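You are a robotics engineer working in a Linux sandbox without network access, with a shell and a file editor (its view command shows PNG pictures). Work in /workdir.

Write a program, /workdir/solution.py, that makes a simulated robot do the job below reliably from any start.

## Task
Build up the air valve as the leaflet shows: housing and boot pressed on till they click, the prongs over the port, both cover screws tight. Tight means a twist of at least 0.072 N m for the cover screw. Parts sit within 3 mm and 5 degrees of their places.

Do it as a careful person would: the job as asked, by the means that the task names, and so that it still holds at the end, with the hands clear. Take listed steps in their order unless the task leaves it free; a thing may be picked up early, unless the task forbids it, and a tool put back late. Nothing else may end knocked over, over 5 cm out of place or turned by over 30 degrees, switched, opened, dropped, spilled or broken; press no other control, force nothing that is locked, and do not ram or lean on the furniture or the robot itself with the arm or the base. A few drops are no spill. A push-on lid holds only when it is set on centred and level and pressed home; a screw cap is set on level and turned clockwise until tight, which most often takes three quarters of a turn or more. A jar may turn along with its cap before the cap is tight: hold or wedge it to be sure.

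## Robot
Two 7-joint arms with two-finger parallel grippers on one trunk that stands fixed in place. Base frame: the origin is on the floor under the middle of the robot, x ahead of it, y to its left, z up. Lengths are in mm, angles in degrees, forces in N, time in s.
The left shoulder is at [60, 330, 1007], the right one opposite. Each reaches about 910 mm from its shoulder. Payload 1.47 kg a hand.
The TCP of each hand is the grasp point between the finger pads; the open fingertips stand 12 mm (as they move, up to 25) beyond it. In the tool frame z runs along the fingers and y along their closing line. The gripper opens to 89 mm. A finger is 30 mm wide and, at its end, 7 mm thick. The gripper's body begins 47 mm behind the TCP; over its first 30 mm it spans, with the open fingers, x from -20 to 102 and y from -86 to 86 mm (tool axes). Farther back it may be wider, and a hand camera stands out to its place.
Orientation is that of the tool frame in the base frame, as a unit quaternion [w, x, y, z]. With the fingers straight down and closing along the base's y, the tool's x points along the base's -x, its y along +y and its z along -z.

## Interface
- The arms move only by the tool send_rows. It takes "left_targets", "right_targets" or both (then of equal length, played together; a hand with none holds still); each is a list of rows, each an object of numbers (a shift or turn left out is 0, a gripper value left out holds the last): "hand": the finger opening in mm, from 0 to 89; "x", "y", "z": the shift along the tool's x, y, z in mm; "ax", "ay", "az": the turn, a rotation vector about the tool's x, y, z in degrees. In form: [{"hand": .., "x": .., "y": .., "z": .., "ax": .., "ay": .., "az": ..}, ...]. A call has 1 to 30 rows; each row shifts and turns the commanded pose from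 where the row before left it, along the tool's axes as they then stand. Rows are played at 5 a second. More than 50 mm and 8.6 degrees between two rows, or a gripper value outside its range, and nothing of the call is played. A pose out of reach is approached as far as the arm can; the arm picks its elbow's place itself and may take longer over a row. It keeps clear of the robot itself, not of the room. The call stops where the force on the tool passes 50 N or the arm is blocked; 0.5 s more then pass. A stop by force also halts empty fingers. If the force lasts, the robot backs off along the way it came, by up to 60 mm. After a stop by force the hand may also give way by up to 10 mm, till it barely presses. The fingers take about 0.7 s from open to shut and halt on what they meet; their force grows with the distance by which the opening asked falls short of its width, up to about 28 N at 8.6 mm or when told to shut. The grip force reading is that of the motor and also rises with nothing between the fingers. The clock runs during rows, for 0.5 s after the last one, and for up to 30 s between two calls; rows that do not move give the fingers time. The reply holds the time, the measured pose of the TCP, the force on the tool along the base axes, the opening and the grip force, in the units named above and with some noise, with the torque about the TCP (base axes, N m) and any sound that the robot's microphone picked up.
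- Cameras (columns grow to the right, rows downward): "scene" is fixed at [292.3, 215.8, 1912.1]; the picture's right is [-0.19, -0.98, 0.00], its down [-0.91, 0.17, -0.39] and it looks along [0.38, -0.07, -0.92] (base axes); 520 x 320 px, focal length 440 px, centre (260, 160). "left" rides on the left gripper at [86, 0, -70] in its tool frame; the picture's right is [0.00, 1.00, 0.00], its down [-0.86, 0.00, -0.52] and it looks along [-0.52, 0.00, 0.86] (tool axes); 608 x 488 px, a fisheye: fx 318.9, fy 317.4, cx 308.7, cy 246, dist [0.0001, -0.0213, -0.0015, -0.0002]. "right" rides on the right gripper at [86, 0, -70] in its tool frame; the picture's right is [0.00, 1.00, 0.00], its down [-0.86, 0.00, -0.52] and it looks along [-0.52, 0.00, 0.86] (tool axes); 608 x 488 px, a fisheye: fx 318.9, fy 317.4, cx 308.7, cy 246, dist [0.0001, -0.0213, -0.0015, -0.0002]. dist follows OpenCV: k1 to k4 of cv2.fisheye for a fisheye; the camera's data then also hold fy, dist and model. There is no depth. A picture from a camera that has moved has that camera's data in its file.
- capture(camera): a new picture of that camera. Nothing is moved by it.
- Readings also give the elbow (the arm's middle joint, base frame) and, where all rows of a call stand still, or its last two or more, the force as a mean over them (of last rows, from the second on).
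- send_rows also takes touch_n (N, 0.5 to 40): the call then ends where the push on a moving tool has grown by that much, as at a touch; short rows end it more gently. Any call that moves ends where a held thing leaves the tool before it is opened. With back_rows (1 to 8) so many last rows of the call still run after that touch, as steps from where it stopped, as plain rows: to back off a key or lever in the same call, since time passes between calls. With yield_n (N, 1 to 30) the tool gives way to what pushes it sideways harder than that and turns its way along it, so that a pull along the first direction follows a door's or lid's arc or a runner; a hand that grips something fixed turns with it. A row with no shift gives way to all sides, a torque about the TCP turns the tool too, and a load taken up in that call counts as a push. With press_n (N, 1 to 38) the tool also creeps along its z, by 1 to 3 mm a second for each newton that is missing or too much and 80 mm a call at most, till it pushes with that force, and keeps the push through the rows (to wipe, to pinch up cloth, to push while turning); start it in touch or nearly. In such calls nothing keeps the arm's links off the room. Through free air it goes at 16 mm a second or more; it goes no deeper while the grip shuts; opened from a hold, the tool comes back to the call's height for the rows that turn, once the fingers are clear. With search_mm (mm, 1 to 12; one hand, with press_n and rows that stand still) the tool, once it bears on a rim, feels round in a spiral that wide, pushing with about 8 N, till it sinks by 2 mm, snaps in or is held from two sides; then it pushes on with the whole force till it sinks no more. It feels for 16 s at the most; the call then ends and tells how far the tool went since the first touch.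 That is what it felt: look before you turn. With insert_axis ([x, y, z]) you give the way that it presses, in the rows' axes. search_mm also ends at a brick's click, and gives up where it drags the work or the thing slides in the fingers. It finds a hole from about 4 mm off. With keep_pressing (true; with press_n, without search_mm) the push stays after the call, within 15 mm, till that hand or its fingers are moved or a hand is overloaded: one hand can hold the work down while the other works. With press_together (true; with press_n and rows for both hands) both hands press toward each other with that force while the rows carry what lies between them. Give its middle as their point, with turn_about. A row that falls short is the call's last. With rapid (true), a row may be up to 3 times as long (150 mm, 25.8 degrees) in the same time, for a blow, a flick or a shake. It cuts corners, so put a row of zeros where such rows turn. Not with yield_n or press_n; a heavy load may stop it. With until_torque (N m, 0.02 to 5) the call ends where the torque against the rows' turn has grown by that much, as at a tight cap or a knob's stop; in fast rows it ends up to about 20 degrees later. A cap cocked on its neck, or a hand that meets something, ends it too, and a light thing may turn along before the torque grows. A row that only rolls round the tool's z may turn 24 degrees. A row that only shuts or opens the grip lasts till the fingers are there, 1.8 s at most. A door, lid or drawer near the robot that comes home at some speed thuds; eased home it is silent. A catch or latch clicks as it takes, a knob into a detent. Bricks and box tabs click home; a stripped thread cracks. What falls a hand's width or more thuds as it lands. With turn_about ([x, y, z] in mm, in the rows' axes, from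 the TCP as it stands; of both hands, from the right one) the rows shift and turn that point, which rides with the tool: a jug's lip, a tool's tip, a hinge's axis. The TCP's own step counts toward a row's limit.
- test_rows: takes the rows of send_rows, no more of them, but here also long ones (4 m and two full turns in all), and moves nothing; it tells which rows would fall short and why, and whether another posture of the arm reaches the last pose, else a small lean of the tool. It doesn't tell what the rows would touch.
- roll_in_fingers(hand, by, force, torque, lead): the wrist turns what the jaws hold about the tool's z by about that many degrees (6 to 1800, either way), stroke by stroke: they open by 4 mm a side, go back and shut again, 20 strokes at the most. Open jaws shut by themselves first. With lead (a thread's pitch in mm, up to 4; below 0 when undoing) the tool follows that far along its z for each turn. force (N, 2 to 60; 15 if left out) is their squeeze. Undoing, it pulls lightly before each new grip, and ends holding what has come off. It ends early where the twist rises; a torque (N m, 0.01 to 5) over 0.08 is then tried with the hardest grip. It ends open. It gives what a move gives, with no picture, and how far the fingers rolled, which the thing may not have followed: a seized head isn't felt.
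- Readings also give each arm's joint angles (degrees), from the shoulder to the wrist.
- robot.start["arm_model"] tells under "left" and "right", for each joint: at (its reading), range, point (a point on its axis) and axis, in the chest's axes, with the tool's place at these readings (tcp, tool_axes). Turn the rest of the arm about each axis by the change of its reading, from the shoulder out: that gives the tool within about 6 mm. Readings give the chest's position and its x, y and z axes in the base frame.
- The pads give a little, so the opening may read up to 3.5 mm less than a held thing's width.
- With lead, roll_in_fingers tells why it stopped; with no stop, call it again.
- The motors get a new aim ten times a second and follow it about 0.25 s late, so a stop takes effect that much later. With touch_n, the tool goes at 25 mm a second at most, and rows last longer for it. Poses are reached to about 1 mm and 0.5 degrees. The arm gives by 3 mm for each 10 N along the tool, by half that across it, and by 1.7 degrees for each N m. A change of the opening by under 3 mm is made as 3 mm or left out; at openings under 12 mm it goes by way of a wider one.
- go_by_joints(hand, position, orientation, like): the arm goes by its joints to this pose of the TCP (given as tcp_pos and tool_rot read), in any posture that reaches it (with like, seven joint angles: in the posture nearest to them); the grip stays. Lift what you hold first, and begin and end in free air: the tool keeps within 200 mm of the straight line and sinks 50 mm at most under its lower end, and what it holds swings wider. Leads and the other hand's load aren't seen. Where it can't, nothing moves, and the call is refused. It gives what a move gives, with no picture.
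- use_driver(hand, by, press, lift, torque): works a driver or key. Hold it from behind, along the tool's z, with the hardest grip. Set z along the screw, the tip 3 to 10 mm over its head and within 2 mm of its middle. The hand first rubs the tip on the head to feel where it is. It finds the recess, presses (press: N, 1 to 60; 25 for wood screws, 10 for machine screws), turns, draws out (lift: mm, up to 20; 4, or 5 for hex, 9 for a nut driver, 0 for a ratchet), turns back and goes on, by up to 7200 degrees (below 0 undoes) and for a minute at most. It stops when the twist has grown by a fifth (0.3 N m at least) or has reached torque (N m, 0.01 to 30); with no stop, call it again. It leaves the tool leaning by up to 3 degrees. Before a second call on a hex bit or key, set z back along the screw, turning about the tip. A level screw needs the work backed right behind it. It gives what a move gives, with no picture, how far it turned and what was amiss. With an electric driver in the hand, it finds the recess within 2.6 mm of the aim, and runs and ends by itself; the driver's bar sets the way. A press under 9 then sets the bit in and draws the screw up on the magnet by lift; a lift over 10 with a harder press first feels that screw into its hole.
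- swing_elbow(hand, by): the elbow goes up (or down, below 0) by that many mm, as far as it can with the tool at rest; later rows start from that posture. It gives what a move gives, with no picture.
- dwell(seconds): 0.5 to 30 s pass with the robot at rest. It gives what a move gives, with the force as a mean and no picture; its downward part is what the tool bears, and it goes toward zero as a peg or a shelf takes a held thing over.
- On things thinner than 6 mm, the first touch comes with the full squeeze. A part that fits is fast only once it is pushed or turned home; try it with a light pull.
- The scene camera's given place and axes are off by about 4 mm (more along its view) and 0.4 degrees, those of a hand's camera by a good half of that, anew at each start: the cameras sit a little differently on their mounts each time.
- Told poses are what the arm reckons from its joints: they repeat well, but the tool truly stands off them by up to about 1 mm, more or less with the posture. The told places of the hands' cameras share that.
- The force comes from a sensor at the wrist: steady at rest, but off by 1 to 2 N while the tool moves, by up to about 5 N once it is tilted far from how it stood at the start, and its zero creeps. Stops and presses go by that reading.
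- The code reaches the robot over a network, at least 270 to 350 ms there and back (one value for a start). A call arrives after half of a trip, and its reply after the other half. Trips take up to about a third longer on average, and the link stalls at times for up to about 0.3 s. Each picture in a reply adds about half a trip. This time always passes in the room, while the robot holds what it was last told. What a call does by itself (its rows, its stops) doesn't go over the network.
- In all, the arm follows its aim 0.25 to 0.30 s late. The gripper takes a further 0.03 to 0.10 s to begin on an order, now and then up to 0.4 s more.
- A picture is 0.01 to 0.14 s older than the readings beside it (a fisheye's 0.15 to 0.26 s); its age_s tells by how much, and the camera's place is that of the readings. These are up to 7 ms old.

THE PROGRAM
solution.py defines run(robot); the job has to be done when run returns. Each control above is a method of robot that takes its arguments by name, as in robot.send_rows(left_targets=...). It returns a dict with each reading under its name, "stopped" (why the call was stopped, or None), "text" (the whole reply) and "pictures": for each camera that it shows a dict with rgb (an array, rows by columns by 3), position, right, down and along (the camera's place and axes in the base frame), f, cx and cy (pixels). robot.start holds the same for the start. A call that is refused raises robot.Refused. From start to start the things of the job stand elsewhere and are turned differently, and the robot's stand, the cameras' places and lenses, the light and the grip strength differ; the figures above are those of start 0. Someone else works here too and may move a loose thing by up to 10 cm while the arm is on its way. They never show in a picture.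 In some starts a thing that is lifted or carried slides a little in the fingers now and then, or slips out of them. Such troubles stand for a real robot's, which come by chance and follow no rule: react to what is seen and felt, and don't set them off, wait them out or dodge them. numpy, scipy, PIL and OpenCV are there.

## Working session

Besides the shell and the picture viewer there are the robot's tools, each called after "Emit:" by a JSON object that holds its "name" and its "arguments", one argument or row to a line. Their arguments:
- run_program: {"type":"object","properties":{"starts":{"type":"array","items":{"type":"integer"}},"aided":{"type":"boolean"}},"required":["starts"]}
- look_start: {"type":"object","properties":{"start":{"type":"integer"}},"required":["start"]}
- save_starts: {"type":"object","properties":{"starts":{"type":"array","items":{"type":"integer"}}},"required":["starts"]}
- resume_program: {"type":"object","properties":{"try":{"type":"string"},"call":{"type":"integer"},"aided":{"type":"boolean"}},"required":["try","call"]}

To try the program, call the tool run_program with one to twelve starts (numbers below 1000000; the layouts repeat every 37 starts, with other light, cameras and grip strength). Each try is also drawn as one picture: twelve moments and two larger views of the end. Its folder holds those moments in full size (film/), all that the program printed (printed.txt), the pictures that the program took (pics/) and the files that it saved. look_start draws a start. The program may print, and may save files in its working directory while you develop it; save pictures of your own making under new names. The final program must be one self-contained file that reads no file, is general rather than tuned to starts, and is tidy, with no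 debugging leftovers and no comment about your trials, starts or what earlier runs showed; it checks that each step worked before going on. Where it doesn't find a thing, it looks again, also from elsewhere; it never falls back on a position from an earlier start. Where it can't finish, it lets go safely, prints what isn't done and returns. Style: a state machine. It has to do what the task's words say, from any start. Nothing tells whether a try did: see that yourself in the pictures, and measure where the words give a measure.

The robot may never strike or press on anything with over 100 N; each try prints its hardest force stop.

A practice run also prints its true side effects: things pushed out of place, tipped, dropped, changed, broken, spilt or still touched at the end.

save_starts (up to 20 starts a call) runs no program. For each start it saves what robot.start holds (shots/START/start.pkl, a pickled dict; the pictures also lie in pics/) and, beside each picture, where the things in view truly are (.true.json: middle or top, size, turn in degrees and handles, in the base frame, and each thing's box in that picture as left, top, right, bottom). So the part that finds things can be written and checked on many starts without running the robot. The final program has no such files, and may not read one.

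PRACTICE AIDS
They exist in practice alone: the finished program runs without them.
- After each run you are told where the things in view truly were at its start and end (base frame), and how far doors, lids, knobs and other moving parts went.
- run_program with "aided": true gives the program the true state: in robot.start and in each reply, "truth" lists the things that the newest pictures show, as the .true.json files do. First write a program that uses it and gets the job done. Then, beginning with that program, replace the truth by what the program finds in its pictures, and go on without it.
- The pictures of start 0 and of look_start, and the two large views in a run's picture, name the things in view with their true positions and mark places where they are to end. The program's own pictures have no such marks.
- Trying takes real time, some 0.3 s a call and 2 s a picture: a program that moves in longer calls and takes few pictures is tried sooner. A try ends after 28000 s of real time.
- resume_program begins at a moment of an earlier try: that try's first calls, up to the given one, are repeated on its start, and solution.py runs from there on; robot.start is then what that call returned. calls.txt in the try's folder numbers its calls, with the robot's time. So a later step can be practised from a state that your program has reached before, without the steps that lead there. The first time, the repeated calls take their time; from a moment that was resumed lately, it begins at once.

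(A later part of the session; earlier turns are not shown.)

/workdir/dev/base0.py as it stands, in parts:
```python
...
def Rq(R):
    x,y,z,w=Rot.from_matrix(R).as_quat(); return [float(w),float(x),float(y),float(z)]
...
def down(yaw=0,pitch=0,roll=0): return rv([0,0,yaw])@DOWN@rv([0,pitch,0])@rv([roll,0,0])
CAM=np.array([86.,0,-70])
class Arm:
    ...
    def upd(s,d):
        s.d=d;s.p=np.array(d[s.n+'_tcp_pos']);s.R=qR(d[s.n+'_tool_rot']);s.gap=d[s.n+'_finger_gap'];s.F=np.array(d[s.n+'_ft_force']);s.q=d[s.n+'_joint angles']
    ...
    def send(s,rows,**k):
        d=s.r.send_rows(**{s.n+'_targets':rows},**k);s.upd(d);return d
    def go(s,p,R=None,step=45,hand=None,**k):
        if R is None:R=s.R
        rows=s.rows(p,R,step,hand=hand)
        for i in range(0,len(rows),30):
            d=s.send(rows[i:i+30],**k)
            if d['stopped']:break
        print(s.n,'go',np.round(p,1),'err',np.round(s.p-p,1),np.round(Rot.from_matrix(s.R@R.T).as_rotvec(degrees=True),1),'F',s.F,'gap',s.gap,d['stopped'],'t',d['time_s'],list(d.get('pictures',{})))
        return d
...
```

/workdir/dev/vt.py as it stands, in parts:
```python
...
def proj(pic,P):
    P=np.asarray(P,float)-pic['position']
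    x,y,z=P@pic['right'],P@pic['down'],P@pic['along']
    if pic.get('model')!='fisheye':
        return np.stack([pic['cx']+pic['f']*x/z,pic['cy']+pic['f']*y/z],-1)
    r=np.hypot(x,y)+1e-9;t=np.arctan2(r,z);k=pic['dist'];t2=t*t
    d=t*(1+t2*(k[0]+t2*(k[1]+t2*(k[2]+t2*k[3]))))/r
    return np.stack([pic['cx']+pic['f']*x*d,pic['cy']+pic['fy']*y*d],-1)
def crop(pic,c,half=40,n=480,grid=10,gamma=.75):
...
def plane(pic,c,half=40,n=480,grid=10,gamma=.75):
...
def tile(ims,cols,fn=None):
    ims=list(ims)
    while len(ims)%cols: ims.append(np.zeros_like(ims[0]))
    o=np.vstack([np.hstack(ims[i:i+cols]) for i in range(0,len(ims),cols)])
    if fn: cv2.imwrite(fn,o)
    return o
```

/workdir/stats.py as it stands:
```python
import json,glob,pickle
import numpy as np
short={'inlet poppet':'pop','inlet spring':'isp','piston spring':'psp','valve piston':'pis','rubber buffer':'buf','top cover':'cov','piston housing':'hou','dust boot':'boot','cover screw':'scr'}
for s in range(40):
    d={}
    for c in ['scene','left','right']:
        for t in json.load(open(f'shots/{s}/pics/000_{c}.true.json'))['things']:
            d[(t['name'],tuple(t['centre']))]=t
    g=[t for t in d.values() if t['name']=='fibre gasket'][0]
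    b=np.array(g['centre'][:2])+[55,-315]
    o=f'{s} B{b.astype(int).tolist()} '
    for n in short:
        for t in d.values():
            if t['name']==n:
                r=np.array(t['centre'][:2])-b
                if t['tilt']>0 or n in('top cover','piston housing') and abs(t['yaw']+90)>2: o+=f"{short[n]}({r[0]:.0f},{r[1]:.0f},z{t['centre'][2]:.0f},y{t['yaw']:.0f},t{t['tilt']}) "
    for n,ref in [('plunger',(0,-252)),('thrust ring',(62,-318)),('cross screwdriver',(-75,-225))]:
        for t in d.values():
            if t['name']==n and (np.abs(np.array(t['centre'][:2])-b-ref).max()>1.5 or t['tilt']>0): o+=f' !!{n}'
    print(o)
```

View /workdir/v/a.png

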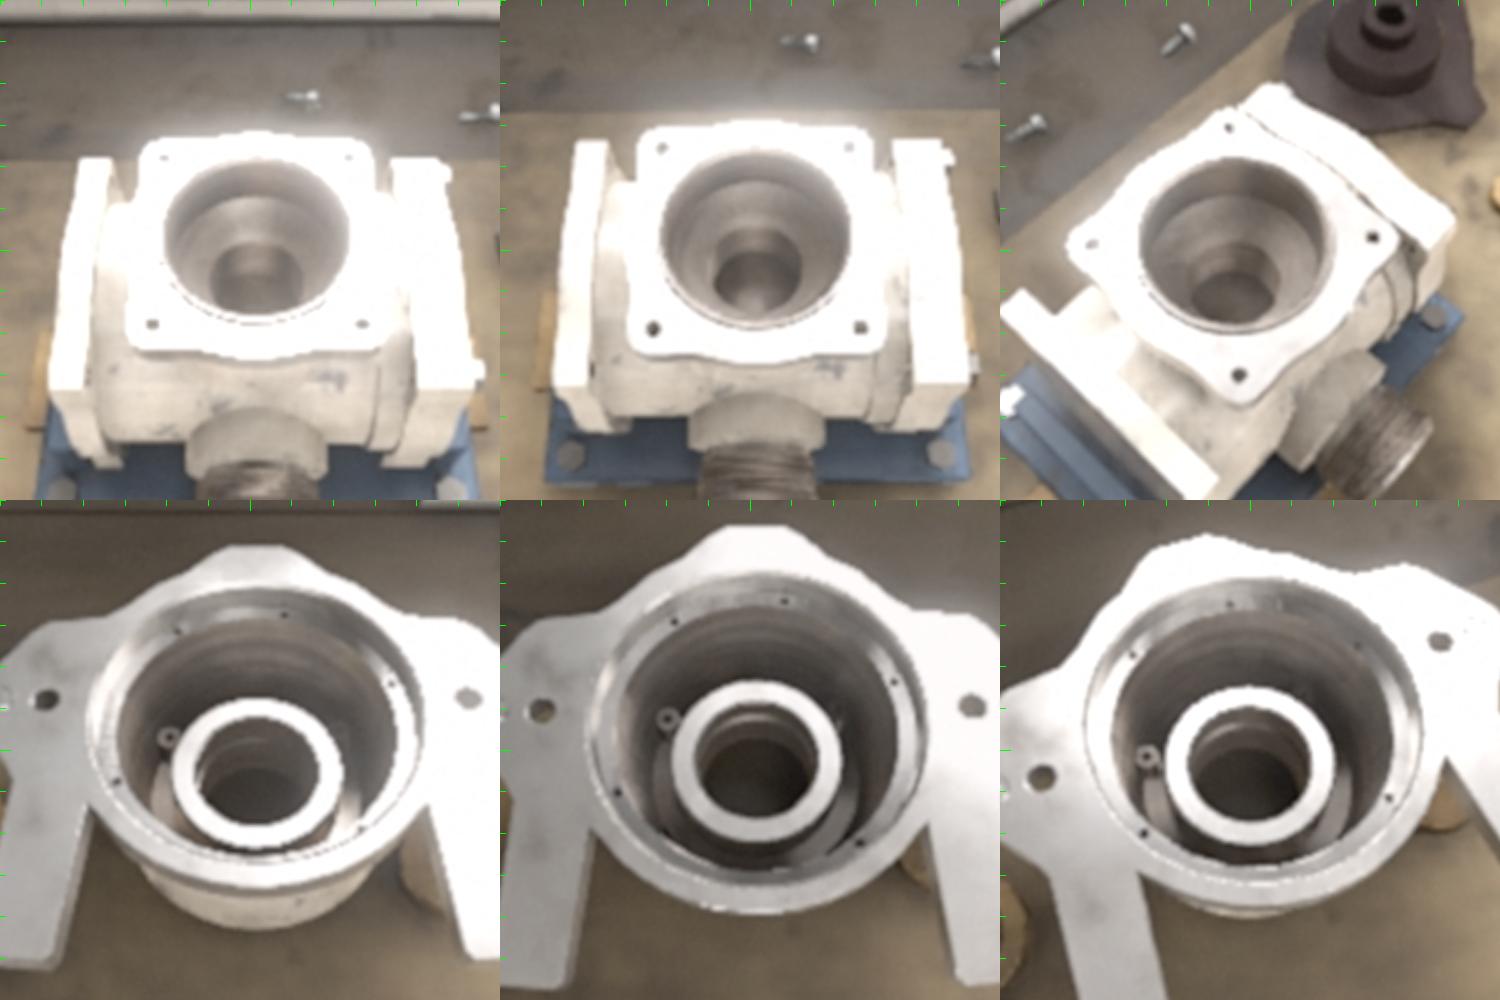

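View /workdir/v/b.png

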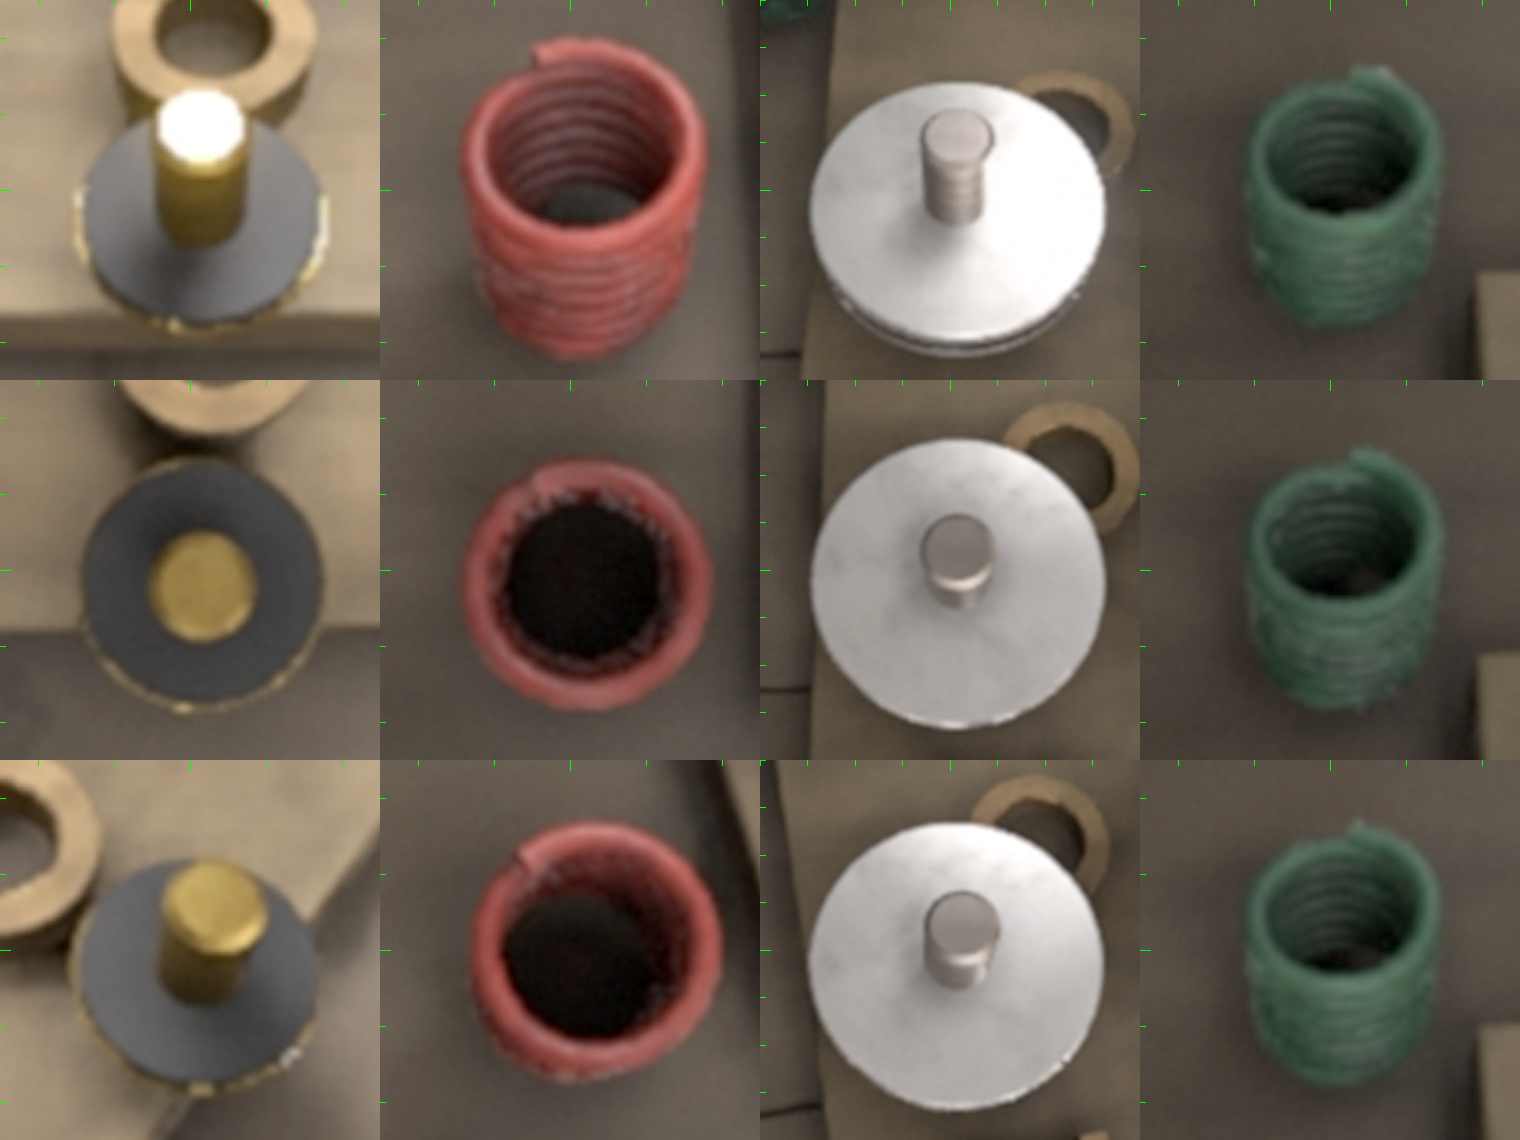

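```bash
cd /workdir; cat > /tmp/a.py <<'E'
import sys; sys.path.insert(0,'dev')
from vt import *
log=pickle.load(open('runs/005_start3/log.pkl','rb'))
H={'screw':16,'plunger':25,'boot':25,'ring':30,'buffer':25}
a=tile([crop(log[i]['pic'],log[i]['t'],H[log[i]['name']],300,gamma=.6) for i in [27,30,33,36,39,28,31,34,37,40]],5)
b=tile([crop(log[24]['pic'],log[24]['t'],60,500,gamma=.55),crop(log[9]['pic'],log[9]['t'],50,500),crop(log[42]['pic'],log[42]['t'],110,500)],3)
cv2.imwrite('v/a.png',np.vstack([a,b]))
E
python3 /tmp/a.py
```

```text
(no output)
```

View /workdir/v/a.png

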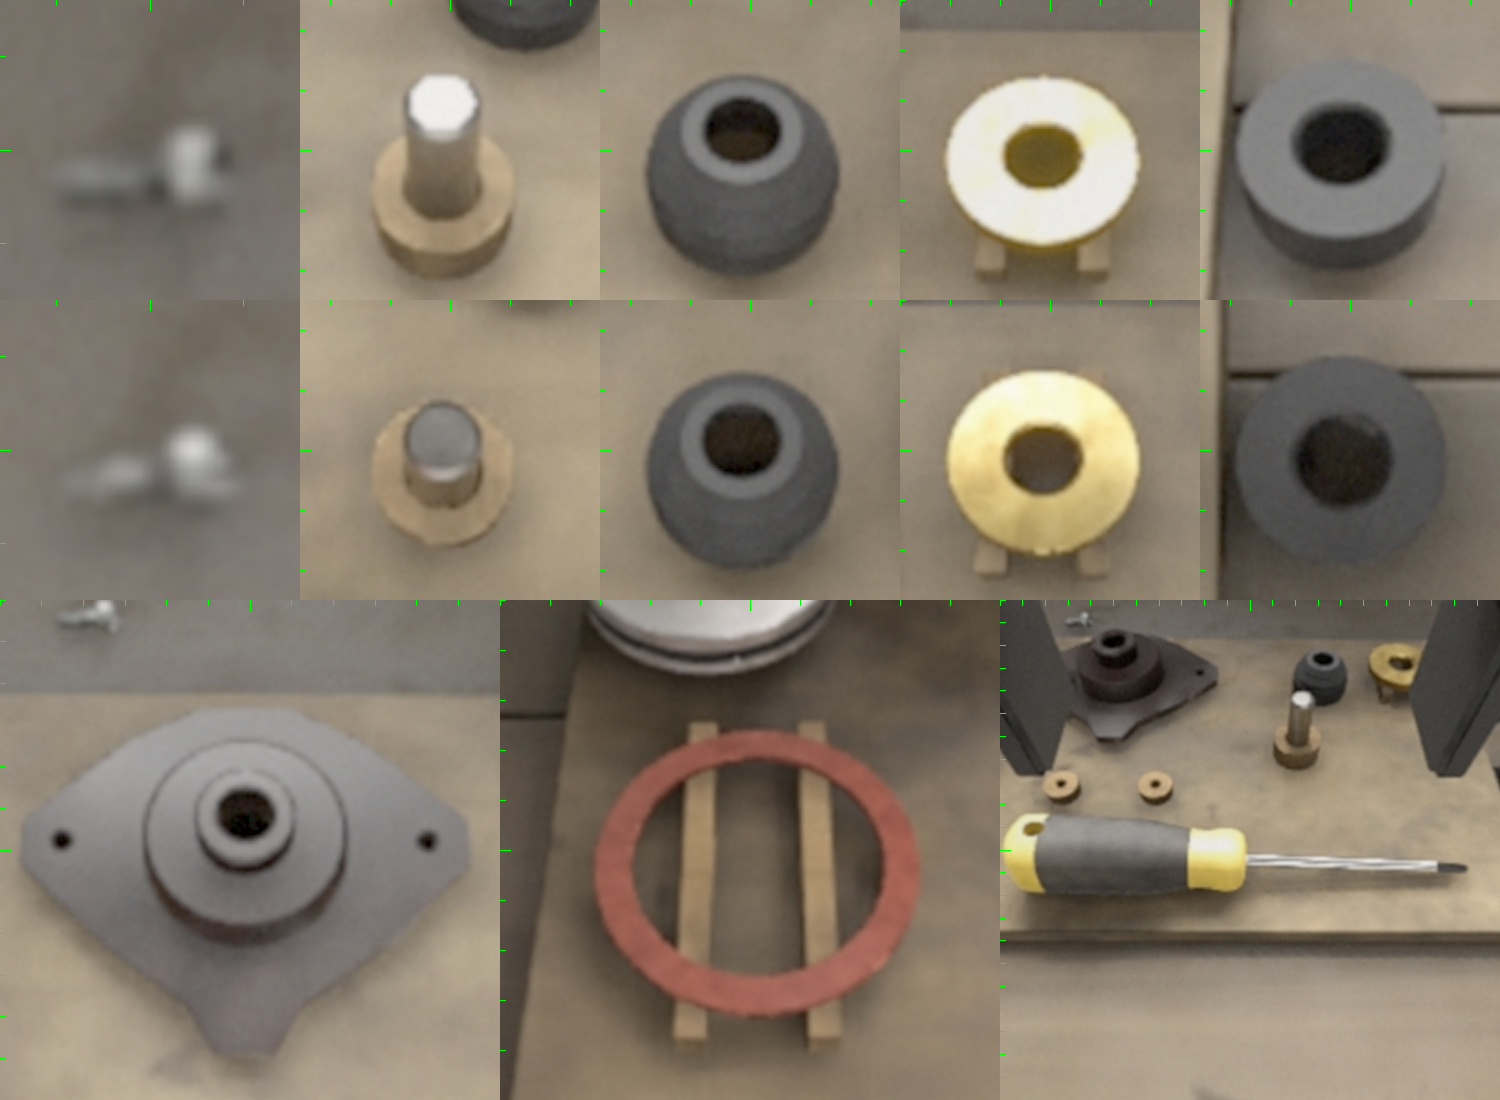

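```bash
cd /workdir
sed -i "s/^        print(s.n,'go'/        log(s.n,'go'/" dev/base0.py; cat >> dev/base0.py <<'E'
def log(*a):
    with open('log.txt','a') as f: print(*a,file=f)
SH=[]
def shot(A,name,**k):
    d=A.r.capture(camera=A.n)
    SH.append(dict(name=name,pic=d['pictures'][A.n],p=A.p,R=A.R,q=A.q,hand=A.n,d={a:b for a,b in A.d.items() if a!='pictures'},truth=d.get('truth'),**k))
    pickle.dump(SH,open('log.pkl','wb'))
def frame(z,x):
    z=np.array(z,float);z/=np.linalg.norm(z);x=np.array(x,float);x-=z*(x@z);x/=np.linalg.norm(x)
    return np.c_[x,np.cross(z,x),z]
CAMR=np.array([[0,1,0],[-.855,0,-.518],[-.518,0,.855]]).T
def campose(pos,along,xdir):
    a=np.array(along,float);a/=np.linalg.norm(a);u=np.array(xdir,float);u-=a*(u@a);u/=np.linalg.norm(u)
    C=np.c_[np.cross(-u,a),-u,a]
    R=C@Rot.from_matrix(CAMR).as_matrix().T
    return np.array(pos)-R@CAM,R
def joints(A,p,R,like=None):
    k=dict(like=like) if like is not None else {}
    d=A.r.go_by_joints(hand=A.n,position=[float(v) for v in p],orientation=Rq(R),**k);A.upd(d)
    log(A.n,'joints',np.round(p,1),'err',np.round(A.p-p,1),A.q,d[A.n+'_elbow'],d['stopped'],d['time_s'])
E
cat dev/base0.py > solution.py; cat >> solution.py <<'E'
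def run(robot):
    t0=time.time()
    L=Arm(robot,'left');R=Arm(robot,'right')
    def st(n,A=L): log(n,A.d['time_s'],A.p,np.round(Rot.from_matrix(A.R@down(180).T).as_rotvec(degrees=True),2),A.F,A.gap,A.d[A.n+'_grasp_force'],A.d['stopped'],A.q,round(time.time()-t0,1))
    joints(L,[430,300,1000],down(180),[0,-10,0,100,0,100,0])
    st('a')
    L.upd(robot.dwell(seconds=1));st('dwell')
    L.send([{}]);st('zero')
    L.send([{}]);st('zero')
    L.send([{'z':45}]*3);st('z135')
    L.upd(robot.dwell(seconds=1));st('dwell')
    L.send([{}]);st('zero')
    for i in range(4): L.send([{'x':.3}]);st('x.3')
    for i in range(2): L.send([{'x':-1}]);st('x-1')
    L.send([{'y':45}]*2);st('y90')
    L.send([{'y':-45}]*2);st('y-90')
    L.send([{'y':45}]*2+[{}]*2);st('y90')
    L.send([{'y':-45}]*2+[{}]*2);st('y-90')
    for g in [89,70,50,30,12,0]:
        L.go([440,300,775],down(180),hand=g);L.send([{'hand':g}])
        d=L.send([{'z':5}]*6,touch_n=3);st('touch%d'%g)
        if g==89: log(d['text'])
        L.upd(robot.dwell(seconds=.5));st('dwell')
        L.send([{}]);st('zero')
        L.send([{'z':-10}]);st('up10')
        shot(L,'own%d'%g)
    L.go([450,120,1000],down(180),hand=89)
    R.go([400,-300,1050]);
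    for nm,yaw in [('edge',180),('face',270)]:
        L.go([450,120,1000],down(yaw))
        p,Rr=campose([450,-60,1000],[0,1,0],[0,0,-1])
        if nm=='edge': joints(R,p,Rr)
        for g in [89,40,0]:
            L.send([{'hand':g},{},{}]);R.upd(L.d);shot(R,nm+str(g))
    st('end')
E
```

```text
(no output)
```

Emit:
{"name": "run_program", "arguments": {
  "starts": [12,35],
  "aided": true
}}

```text
start 12: the program ran to its end; ended at 102 s after 76 calls; force stops 0; side effects: none; picture: runs/006_start12/film.png
truly, at the start (base frame, mm): inlet spring middle [743.0, 286.0, 755.0], turned 19.0 degrees; inlet poppet middle [492.0, 124.0, 770.0], turned -75.0 degrees; fibre gasket middle [540.0, 345.0, 761.0], turned -90.0 degrees; piston spring middle [515.0, 221.0, 770.0], turned -25.0 degrees; valve piston middle [715.0, 385.0, 763.0], turned -118.0 degrees; rubber buffer middle [638.0, -217.0, 759.0], turned -11.0 degrees; thrust ring middle [657.0, -288.0, 762.0], turned -90.0 degrees; top cover middle [643.0, -120.0, 767.0], turned -90.0 degrees; plunger middle [595.0, -222.0, 771.0], turned -90.0 degrees; piston housing middle [637.0, 195.0, 780.0], turned -90.0 degrees; dust boot middle [592.0, -288.0, 762.0], turned -90.0 degrees; cross screwdriver middle [520.0, -195.0, 767.0], turned -90.0 degrees; mounted air valve middle [593.0, 30.0, 802.0], turned -90.0 degrees; valve board middle [595.0, 30.0, 752.0], turned -90.0 degrees
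truly, at the end (base frame, mm): inlet spring middle [743.0, 286.0, 755.0], turned 19.0 degrees; inlet poppet middle [492.0, 124.0, 770.0], turned -75.0 degrees; fibre gasket middle [540.0, 345.0, 761.0], turned -90.0 degrees; piston spring middle [515.0, 221.0, 770.0], turned -25.0 degrees; valve piston middle [715.0, 385.0, 763.0], turned -118.0 degrees; rubber buffer middle [638.0, -217.0, 759.0], turned -11.0 degrees; thrust ring middle [657.0, -288.0, 762.0], turned -90.0 degrees; top cover middle [643.0, -120.0, 767.0], turned -90.0 degrees; plunger middle [595.0, -222.0, 771.0], turned -90.0 degrees; piston housing middle [637.0, 195.0, 780.0], turned -90.0 degrees; cover screw middle [450.0, 42.0, 743.0], turned 122.0 degrees; dust boot middle [592.0, -288.0, 762.0], turned -90.0 degrees; mounted air valve middle [593.0, 30.0, 802.0], turned -90.0 degrees; valve board middle [595.0, 30.0, 752.0], turned -90.0 degrees

start 35: the program ran to its end; ended at 103 s after 76 calls; force stops 0; side effects: none; picture: runs/006_start35/film.png
truly, at the start (base frame, mm): inlet spring middle [741.0, 264.0, 755.0], turned 26.0 degrees; inlet poppet middle [497.0, 18.0, 770.0], turned 29.0 degrees; fibre gasket middle [540.0, 345.0, 761.0], turned -90.0 degrees; piston spring middle [605.0, 289.0, 770.0], turned 175.0 degrees; valve piston middle [632.0, 415.0, 763.0], turned -118.0 degrees; rubber buffer middle [657.0, -222.0, 759.0], turned -90.0 degrees; thrust ring middle [657.0, -288.0, 762.0], turned -90.0 degrees; top cover middle [643.0, -120.0, 767.0], turned -90.0 degrees; plunger middle [595.0, -222.0, 771.0], turned -90.0 degrees; piston housing middle [637.0, 195.0, 780.0], turned -90.0 degrees; dust boot middle [605.0, -360.0, 750.0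], turned -33.0 degrees; cross screwdriver middle [520.0, -195.0, 767.0], turned -90.0 degrees; mounted air valve middle [593.0, 30.0, 802.0], turned -90.0 degrees; valve board middle [595.0, 30.0, 752.0], turned -90.0 degrees
truly, at the end (base frame, mm): inlet spring middle [741.0, 264.0, 755.0], turned 26.0 degrees; fibre gasket middle [540.0, 345.0, 761.0], turned -90.0 degrees; piston spring middle [605.0, 289.0, 770.0], turned 175.0 degrees; valve piston middle [632.0, 415.0, 763.0], turned -118.0 degrees; rubber buffer middle [657.0, -222.0, 759.0], turned -90.0 degrees; thrust ring middle [657.0, -288.0, 762.0], turned -90.0 degrees; top cover middle [643.0, -120.0, 767.0], turned -90.0 degrees; plunger middle [595.0, -222.0, 771.0], turned -90.0 degrees; piston housing middle [637.0, 195.0, 780.0], turned -90.0 degrees; dust boot middle [605.0, -360.0, 750.0], turned -33.0 degrees; mounted air valve middle [593.0, 30.0, 802.0], turned -90.0 degrees; valve board middle [595.0, 30.0, 752.0], turned -90.0 degrees
```

```bash
cd /workdir; ls runs; cat runs/*start12/log.txt; tail -1 runs/*start35/log.txt
```

```text
002_start1
004_start3
005_start3
006_start12
006_start35
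left joints [ 430  300 1000] err [-0.1 -0.2  0.2] [7.2, -20.4, -2.2, 131.9, -0.9, 68.3, 5.7] [7.9, 339.1, 1299.8] None 3.8
a 3.8 [ 429.9  299.8 1000.2] [ 0.11 -0.23  0.23] [ 0.  -0.3  0.2] 88.9 0.0 None [7.2, -20.4, -2.2, 131.9, -0.9, 68.3, 5.7] 5.1
dwell 5.6 [ 429.8  299.7 1000.2] [ 0.11 -0.23  0.11] [ 0.1 -0.3  0.3] 88.9 0.0 None [7.2, -20.4, -2.2, 131.9, -1.0, 68.4, 5.6] 6.9
zero 6.6 [ 429.8  299.7 1000.2] [ 0.11 -0.23  0.11] [ 0.  -0.3  0.3] 88.9 0.1 None [7.2, -20.4, -2.2, 131.9, -1.0, 68.4, 5.6] 8.8
zero 7.7 [ 429.8  299.7 1000.2] [ 0.11 -0.23  0.11] [ 0.  -0.3  0.3] 88.9 0.1 None [7.2, -20.4, -2.2, 131.9, -1.0, 68.4, 5.6] 10.2
z135 9.1 [429.7 299.8 864.8] [ 0.11 -0.    0.11] [ 0.2 -0.1  0.2] 88.9 0.0 None [7.0, -9.9, -2.3, 145.9, -0.7, 43.9, 5.4] 12.1
dwell 10.9 [429.6 299.6 864.8] [ 0.11 -0.23  0.11] [0.3 0.  0.3] 88.9 0.0 None [7.0, -10.0, -2.3, 146.1, -0.8, 43.7, 5.4] 14.0
zero 11.9 [429.6 299.6 864.8] [ 0.11 -0.23  0.11] [ 0.4 -0.1  0.2] 88.9 0.1 None [7.0, -10.0, -2.3, 146.1, -0.8, 43.7, 5.4] 15.6
x.3 13.0 [429.6 299.6 864.8] [ 0.11 -0.23  0.11] [ 0.3 -0.1  0.3] 88.9 0.2 None [7.0, -10.0, -2.3, 146.1, -0.8, 43.7, 5.4] 16.6
x.3 14.0 [430.6 299.5 864.9] [ 0.11 -0.23  0.11] [0.1 0.2 0. ] 88.9 0.1 None [7.0, -9.8, -2.3, 145.9, -0.8, 43.7, 5.4] 17.9
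x.3 15.0 [430.6 299.5 865. ] [ 0.11 -0.23  0.11] [0.2 0.2 0.1] 88.9 0.0 None [7.0, -9.8, -2.3, 145.9, -0.8, 43.7, 5.4] 19.1
x.3 16.1 [430.6 299.5 865. ] [ 0.11 -0.23  0.11] [0.2 0.2 0. ] 88.9 0.0 None [7.0, -9.8, -2.3, 145.9, -0.8, 43.7, 5.4] 20.3
x-1 17.1 [430.6 299.5 865. ] [ 0.11 -0.23  0.11] [0.3 0.3 0. ] 88.9 0.1 None [7.0, -9.8, -2.3, 145.9, -0.8, 43.7, 5.4] 22.0
x-1 18.1 [429.3 299.8 864.6] [ 0.11 -0.23  0.11] [0.1 0.1 0.4] 88.9 0.0 None [7.0, -10.1, -2.3, 146.2, -0.8, 43.6, 5.4] 23.2
y90 19.4 [428.9 209.2 864.7] [ 0.34 -0.23  0.11] [0.7 0.  0.1] 88.9 0.2 None [12.7, -6.6, 5.6, 142.6, 0.5, 43.9, 18.0] 24.9
y-90 20.6 [429.1 300.2 864.6] [-0.11 -0.23  0.11] [0.2 0.  0.4] 88.9 0.1 None [6.7, -10.2, -2.1, 146.3, -0.5, 43.6, 5.0] 26.5
y90 22.2 [428.9 209.7 865.5] [-0.11 -0.11  0.  ] [0.6 0.2 0.2] 88.9 0.1 None [12.4, -6.8, 5.7, 142.7, 1.0, 44.0, 17.2] 28.6
y-90 23.9 [429.6 300.1 865.3] [-0.11 -0.11  0.  ] [0.2 0.2 0.2] 88.9 0.1 None [6.4, -10.0, -1.8, 146.0, -0.3, 43.9, 4.8] 30.8
left go [440 300 775] err [-0.4 -0.2 -0.2] [-0.1  0.1  0.1] F [0.6 0.  0.6] gap 88.9 None t 25.3 []
touch89 28.4 [439.7 299.6 752.8] [-0.   -0.11  0.11] [ 0.3 -0.2  0.4] 88.9 0.0 stopped in row 6 (left hand): the force on the tool changed by as much as was asked; the commanded pose now lies on the row's line, as far along as the tool got [6.2, 9.9, -1.6, 147.6, 0.8, 22.4, 4.0] 35.9
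time_s: 28.4
left_tcp_pos: [439.7, 299.6, 752.8]
left_tool_rot: [0.0, 1.0, 0.001, 0.001]
left_ft_force: [0.3, -0.2, 0.4]
left_ft_torque: [0.04, 0.04, 0.0]
left_finger_gap: 88.9
left_grasp_force: 0.0
left_joint angles: [6.2, 9.9, -1.6, 147.6, 0.8, 22.4, 4.0]
left_elbow: [162.0, 320.0, 1287.0]
right_tcp_pos: [364.3, -143.3, 1117.2]
right_tool_rot: [0.001, -0.001, 1.0, 0.0]
right_ft_force: [0.0, 0.1, 0.2]
right_ft_torque: [0.0, 0.01, -0.01]
right_finger_gap: 88.9
right_grasp_force: 0.1
right_joint angles: [61.0, -25.0, -22.1, 114.4, -9.3, 88.9, -139.1]
right_elbow: [39.0, -409.0, 1292.9]
left joints allow a turn about the tool's z of: [220.0, -220.0]
chest position: [0.1, 0.1, 1007.2]
chest axes: [[1.0, 0.0, 0.0], [0.0, 1.0, 0.0], [0.0, 0.0, 1.0]]
stopped in row 6 (left hand): the force on the tool changed by as much as was asked; the commanded pose now lies on the row's line, as far along as the tool got
dwell 29.8 [439.6 299.6 752.8] [-0.   -0.11  0.  ] [ 0.3 -0.3  0.6] 88.9 0.2 None [6.2, 9.9, -1.6, 147.6, 0.8, 22.3, 4.0] 37.9
zero 30.8 [439.6 299.6 752.8] [-0.   -0.11  0.  ] [ 0.3 -0.3  0.5] 88.9 0.3 None [6.2, 9.9, -1.6, 147.6, 0.8, 22.3, 4.0] 39.3
up10 31.8 [438.8 299.7 762.4] [-0.11 -0.11  0.  ] [ 0.3 -0.1  0. ] 88.9 0.1 None [6.3, 8.0, -1.6, 147.8, 0.7, 24.1, 4.1] 40.7
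left go [440 300 775] err [0.5 0.2 0.5] [0.3 0.1 0. ] F [ 0.8 -0.2  0.3] gap 70.0 None t 33.4 []
touch70 36.3 [439.9 300.3 759.5] [0.23 0.11 0.  ] [0.2 0.6 1.7] 70.0 0.2 stopped in row 5 (left hand): the force on the tool changed by as much as was asked; the commanded pose now lies on the row's line, as far along as the tool got [6.3, 8.8, -1.7, 147.4, 0.2, 23.9, 4.4] 49.5
dwell 37.6 [439.9 300.2 759.5] [0.23 0.11 0.  ] [0.4 0.5 1. ] 70.0 0.3 None [6.3, 8.8, -1.7, 147.4, 0.2, 23.9, 4.5] 51.2
zero 38.6 [439.9 300.2 759.5] [0.23 0.11 0.  ] [0.3 0.3 1. ] 70.0 0.4 None [6.3, 8.8, -1.7, 147.4, 0.2, 23.9, 4.5] 52.6
up10 39.6 [439.9 300.1 769.1] [0.23 0.11 0.  ] [ 0.5 -0.1 -0.2] 70.0 0.1 None [6.3, 7.0, -1.7, 147.5, 0.0, 25.7, 4.7] 54.1
left go [440 300 775] err [ 0.8  0.1 -0.2] [0.2 0.1 0. ] F [ 0.3  0.  -0.3] gap 50.0 None t 41.2 []
touch50 44.0 [440.9 299.8 763.5] [0.23 0.11 0.  ] [0.2 0.4 1.6] 50.0 0.0 stopped in row 4 (left hand): the force on the tool changed by as much as was asked; the commanded pose now lies on the row's line, as far along as the tool got [6.3, 8.2, -1.6, 147.2, 0.1, 24.7, 4.6] 62.1
dwell 45.3 [440.9 299.8 763.5] [0.23 0.11 0.11] [0.7 0.2 1.1] 50.0 0.0 None [6.3, 8.2, -1.7, 147.2, 0.1, 24.7, 4.6] 63.6
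zero 46.3 [440.9 299.8 763.5] [0.23 0.11 0.11] [0.8 0.3 1.2] 50.0 0.0 None [6.3, 8.2, -1.7, 147.2, 0.1, 24.7, 4.6] 65.7
up10 47.4 [440.  299.9 773. ] [0.23 0.11 0.  ] [ 0.5 -0.3  0.5] 50.0 0.1 None [6.3, 6.3, -1.7, 147.3, -0.1, 26.5, 4.8] 67.0
left go [440 300 775] err [0.7 0.9 0.1] [-0.3  0.2  0. ] F [ 0.5 -0.1  0.1] gap 30.1 None t 49.4 []
touch30 52.0 [440.9 300.8 765.6] [-0.23  0.23  0.  ] [0.3 0.2 0.5] 30.1 0.4 stopped in row 4 (left hand): the force on the tool changed by as much as was asked; the commanded pose now lies on the row's line, as far along as the tool got [6.0, 7.8, -1.5, 147.2, 1.0, 25.2, 3.5] 75.0
dwell 53.4 [440.9 300.9 765.6] [-0.23  0.23  0.  ] [0.5 0.1 0.4] 30.1 0.1 None [5.9, 7.8, -1.5, 147.2, 1.1, 25.2, 3.4] 76.5
zero 54.4 [440.9 300.9 765.6] [-0.23  0.23  0.  ] [0.5 0.  0.6] 30.1 0.0 None [5.9, 7.8, -1.5, 147.2, 1.1, 25.2, 3.5] 77.9
up10 55.4 [440.4 300.9 775.3] [-0.34  0.23  0.  ] [ 0.4 -0.1  0. ] 30.1 0.0 None [5.9, 5.9, -1.6, 147.3, 0.9, 26.9, 3.6] 79.5
left go [440 300 775] err [ 0.3 -0.3  0.2] [ 0.2 -0.3  0. ] F [0.2 0.  0.1] gap 11.9 None t 57.5 []
touch12 60.1 [440.2 299.4 765.8] [ 0.23 -0.23  0.  ] [0.  0.2 1. ] 11.9 0.0 stopped in row 4 (left hand): the force on the tool changed by as much as was asked; the commanded pose now lies on the row's line, as far along as the tool got [6.3, 7.5, -1.6, 147.7, 0.0, 24.6, 4.7] 87.3
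dwell 61.4 [440.4 299.4 765.8] [ 0.23 -0.46  0.  ] [0.4 0.  0.6] 11.9 0.0 None [6.3, 7.5, -1.6, 147.7, 0.0, 24.4, 4.8] 89.3
zero 62.5 [440.4 299.4 765.8] [ 0.23 -0.46  0.  ] [0.5 0.  0.7] 11.9 0.1 None [6.3, 7.5, -1.6, 147.7, 0.0, 24.4, 4.8] 91.4
up10 63.5 [439.8 299.4 775.7] [ 0.23 -0.46  0.  ] [ 0.4 -0.1  0.1] 11.9 0.0 None [6.3, 5.6, -1.6, 147.8, -0.1, 26.3, 4.9] 92.7
left go [440 300 775] err [ 0.1 -0.5 -0.3] [-0.3  0.2  0. ] F [ 0.5 -0.4 -0.1] gap 0.0 None t 65.5 []
touch0 68.3 [440.8 300.3 765.1] [-0.23  0.23  0.  ] [-0.3  0.3  1.3] 0.0 23.1 stopped in row 4 (left hand): the force on the tool changed by as much as was asked; the commanded pose now lies on the row's line, as far along as the tool got [5.9, 7.9, -1.5, 147.2, 1.1, 25.0, 3.5] 103.5
dwell 69.6 [440.8 300.3 765.1] [-0.23  0.23  0.  ] [0.3 0.2 0.6] 0.0 22.4 None [5.9, 7.9, -1.5, 147.2, 1.1, 25.0, 3.5] 105.5
zero 70.6 [440.8 300.3 765.1] [-0.34  0.23  0.  ] [0.3 0.3 0.6] 0.0 23.1 None [5.9, 7.9, -1.5, 147.2, 1.1, 25.0, 3.5] 106.9
up10 71.7 [440.2 300.3 774.7] [-0.34  0.23  0.  ] [0.3 0.1 0.4] 0.0 22.8 None [5.9, 6.0, -1.5, 147.3, 0.9, 26.8, 3.6] 108.4
left go [ 450  120 1000] err [-0.1 -0.9 -1.3] [-0.1  0.1  0.1] F [ 0.5 -0.2  0.3] gap 88.9 None t 75.2 []
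right go [ 400 -300 1050] err [-0.1 -0.4 -0.7] [0.1 0.  0.1] F [ 0.   0.  -0.1] gap 88.9 None t 76.8 []
left go [ 450  120 1000] err [0.7 0.5 1. ] [ 0.3 -0.   0.1] F [ 0.4 -0.1  0.1] gap 88.9 None t 78.6 []
right joints [ 450.    44.4 1037.3] err [ 0.  -0.3  0.1] [119.1, -39.9, -77.5, 131.8, 22.8, 22.1, 102.8] [192.1, -462.0, 1239.1] None 84.7
left go [ 450  120 1000] err [ 0.1  0.5 -0.2] [ 0.2  0.1 -0.1] F [ 0.5 -0.1  0.1] gap 0.0 None t 94.5 []
end 101.1 [450.  120.5 999.8] [ 0.25 -0.13 89.84] [ 0.6 -0.1 -0.1] 0.0 20.7 None [12.3, -6.3, 15.3, 118.2, 1.7, 68.1, 116.7] 159.9
end 102.8 [ 450.   120.  1000.4] [ 0.13  0.13 89.84] [ 0.3  0.1 -0.1] 0.0 22.0 None [11.5, -6.3, 16.0, 118.1, 1.9, 68.2, 116.5] 161.9
```

```bash
cd /workdir; cat > /tmp/a.py <<'E'
import sys; sys.path.insert(0,'dev')
from vt import *
from scipy.spatial.transform import Rotation as Rot
log=pickle.load(open('runs/006_start12/log.pkl','rb'))
def qR(q): return Rot.from_quat([q[1],q[2],q[3],q[0]]).as_matrix()
def slab(pic,c,r,d,hw,hh,s=4,grid=10):
    gx=np.arange(-hw,hw,1/s);gy=np.arange(-hh,hh,1/s)
    P=np.array(c)+gx[None,:,None]*r+gy[:,None,None]*d
    uv=proj(pic,P).astype(np.float32)
    im=cv2.remap(pic['rgb'],uv[...,0],uv[...,1],cv2.INTER_CUBIC)[...,::-1].copy()
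    im=(255*(im/255.)**.6).astype(np.uint8)
    for k in np.arange(-(hw//grid)*grid,hw,grid):
        for j in np.arange(-(hh//grid)*grid,hh,grid):
            cv2.circle(im,(int((k+hw)*s),int((j+hh)*s)),1+(k==0 or j==0),(0,255,0),-1)
    return im
ims=[]
for l in log[6:]:
    p=np.array(l['d']['left_tcp_pos']);R=qR(l['d']['left_tool_rot'])
    ims.append(slab(l['pic'],p+[0,0,30],np.array([1,0,0]),np.array([0,0,-1]),100 if l['name'][0]=='f' else 100,70,2.6))
tile(ims,3,'v/a.png')
tile([l['pic']['rgb'][...,::-1] for l in [log[0],log[2],log[5]]],3,'v/b.png')
E
python3 /tmp/a.py
```

```text
(no output)
```

View /workdir/v/a.png

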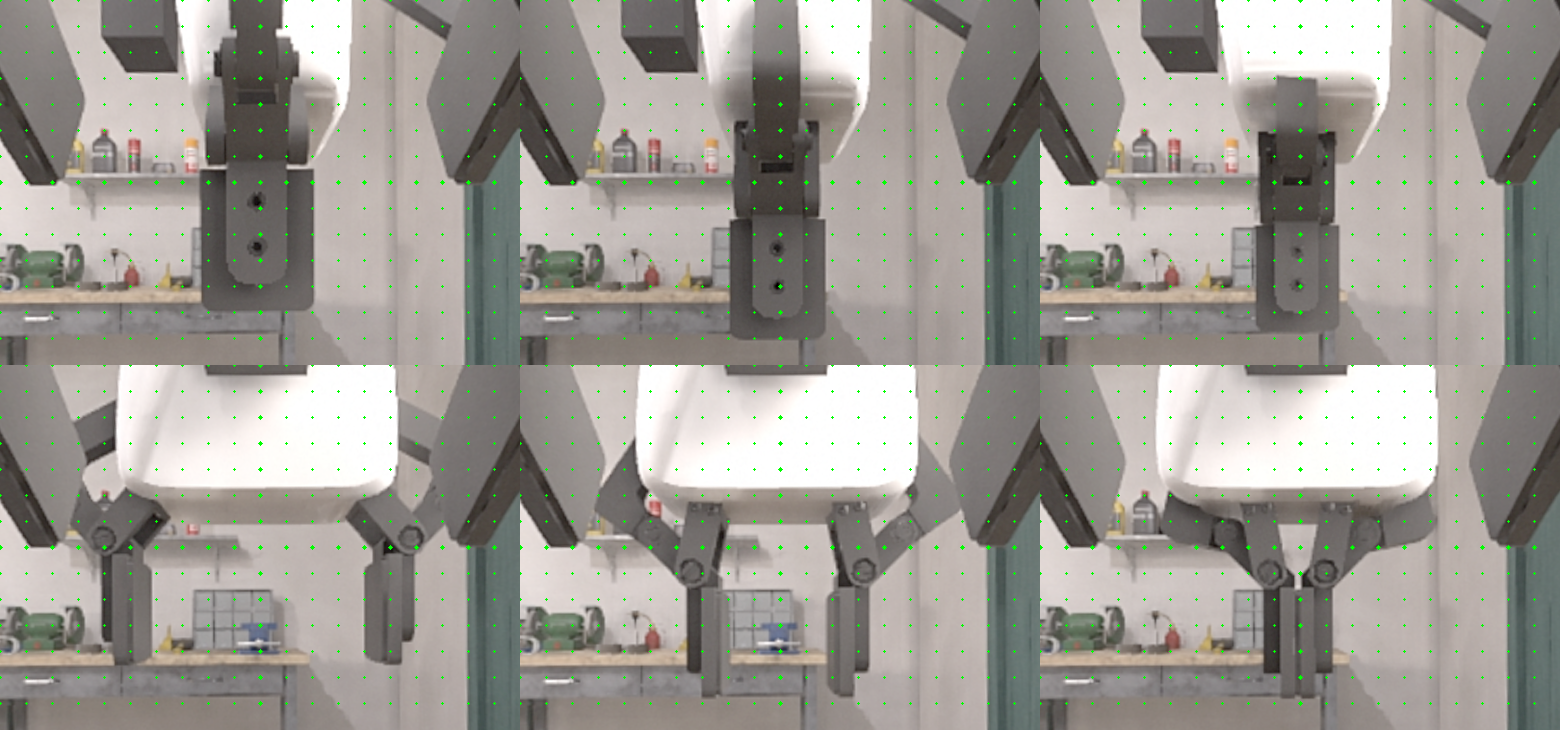

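View /workdir/v/b.png

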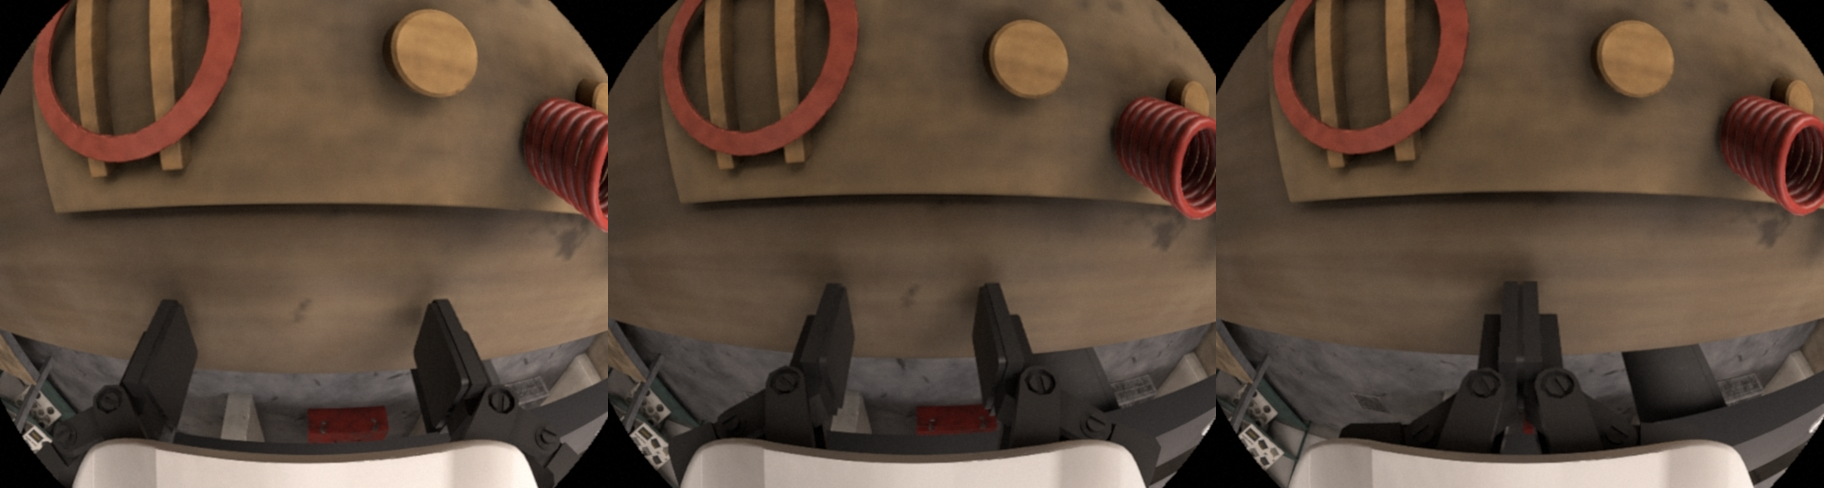

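```bash
cd /workdir
cat > /tmp/a.py <<'E'
import sys; sys.path.insert(0,'dev')
from vt import *
log=pickle.load(open('runs/005_start3/log.pkl','rb'))
tile([plane(log[1]['pic'],[645,80,852],70,700,gamma=1.3),plane(log[19]['pic'],[703,297,808],70,700,gamma=1),plane(log[25]['pic'],[693,-70,757],70,700,gamma=.6),plane(log[2]['pic'],[645,80,852],70,700,gamma=1.3)],2,'v/a.png')
E
python3 /tmp/a.py
```

```text
(no output)
```

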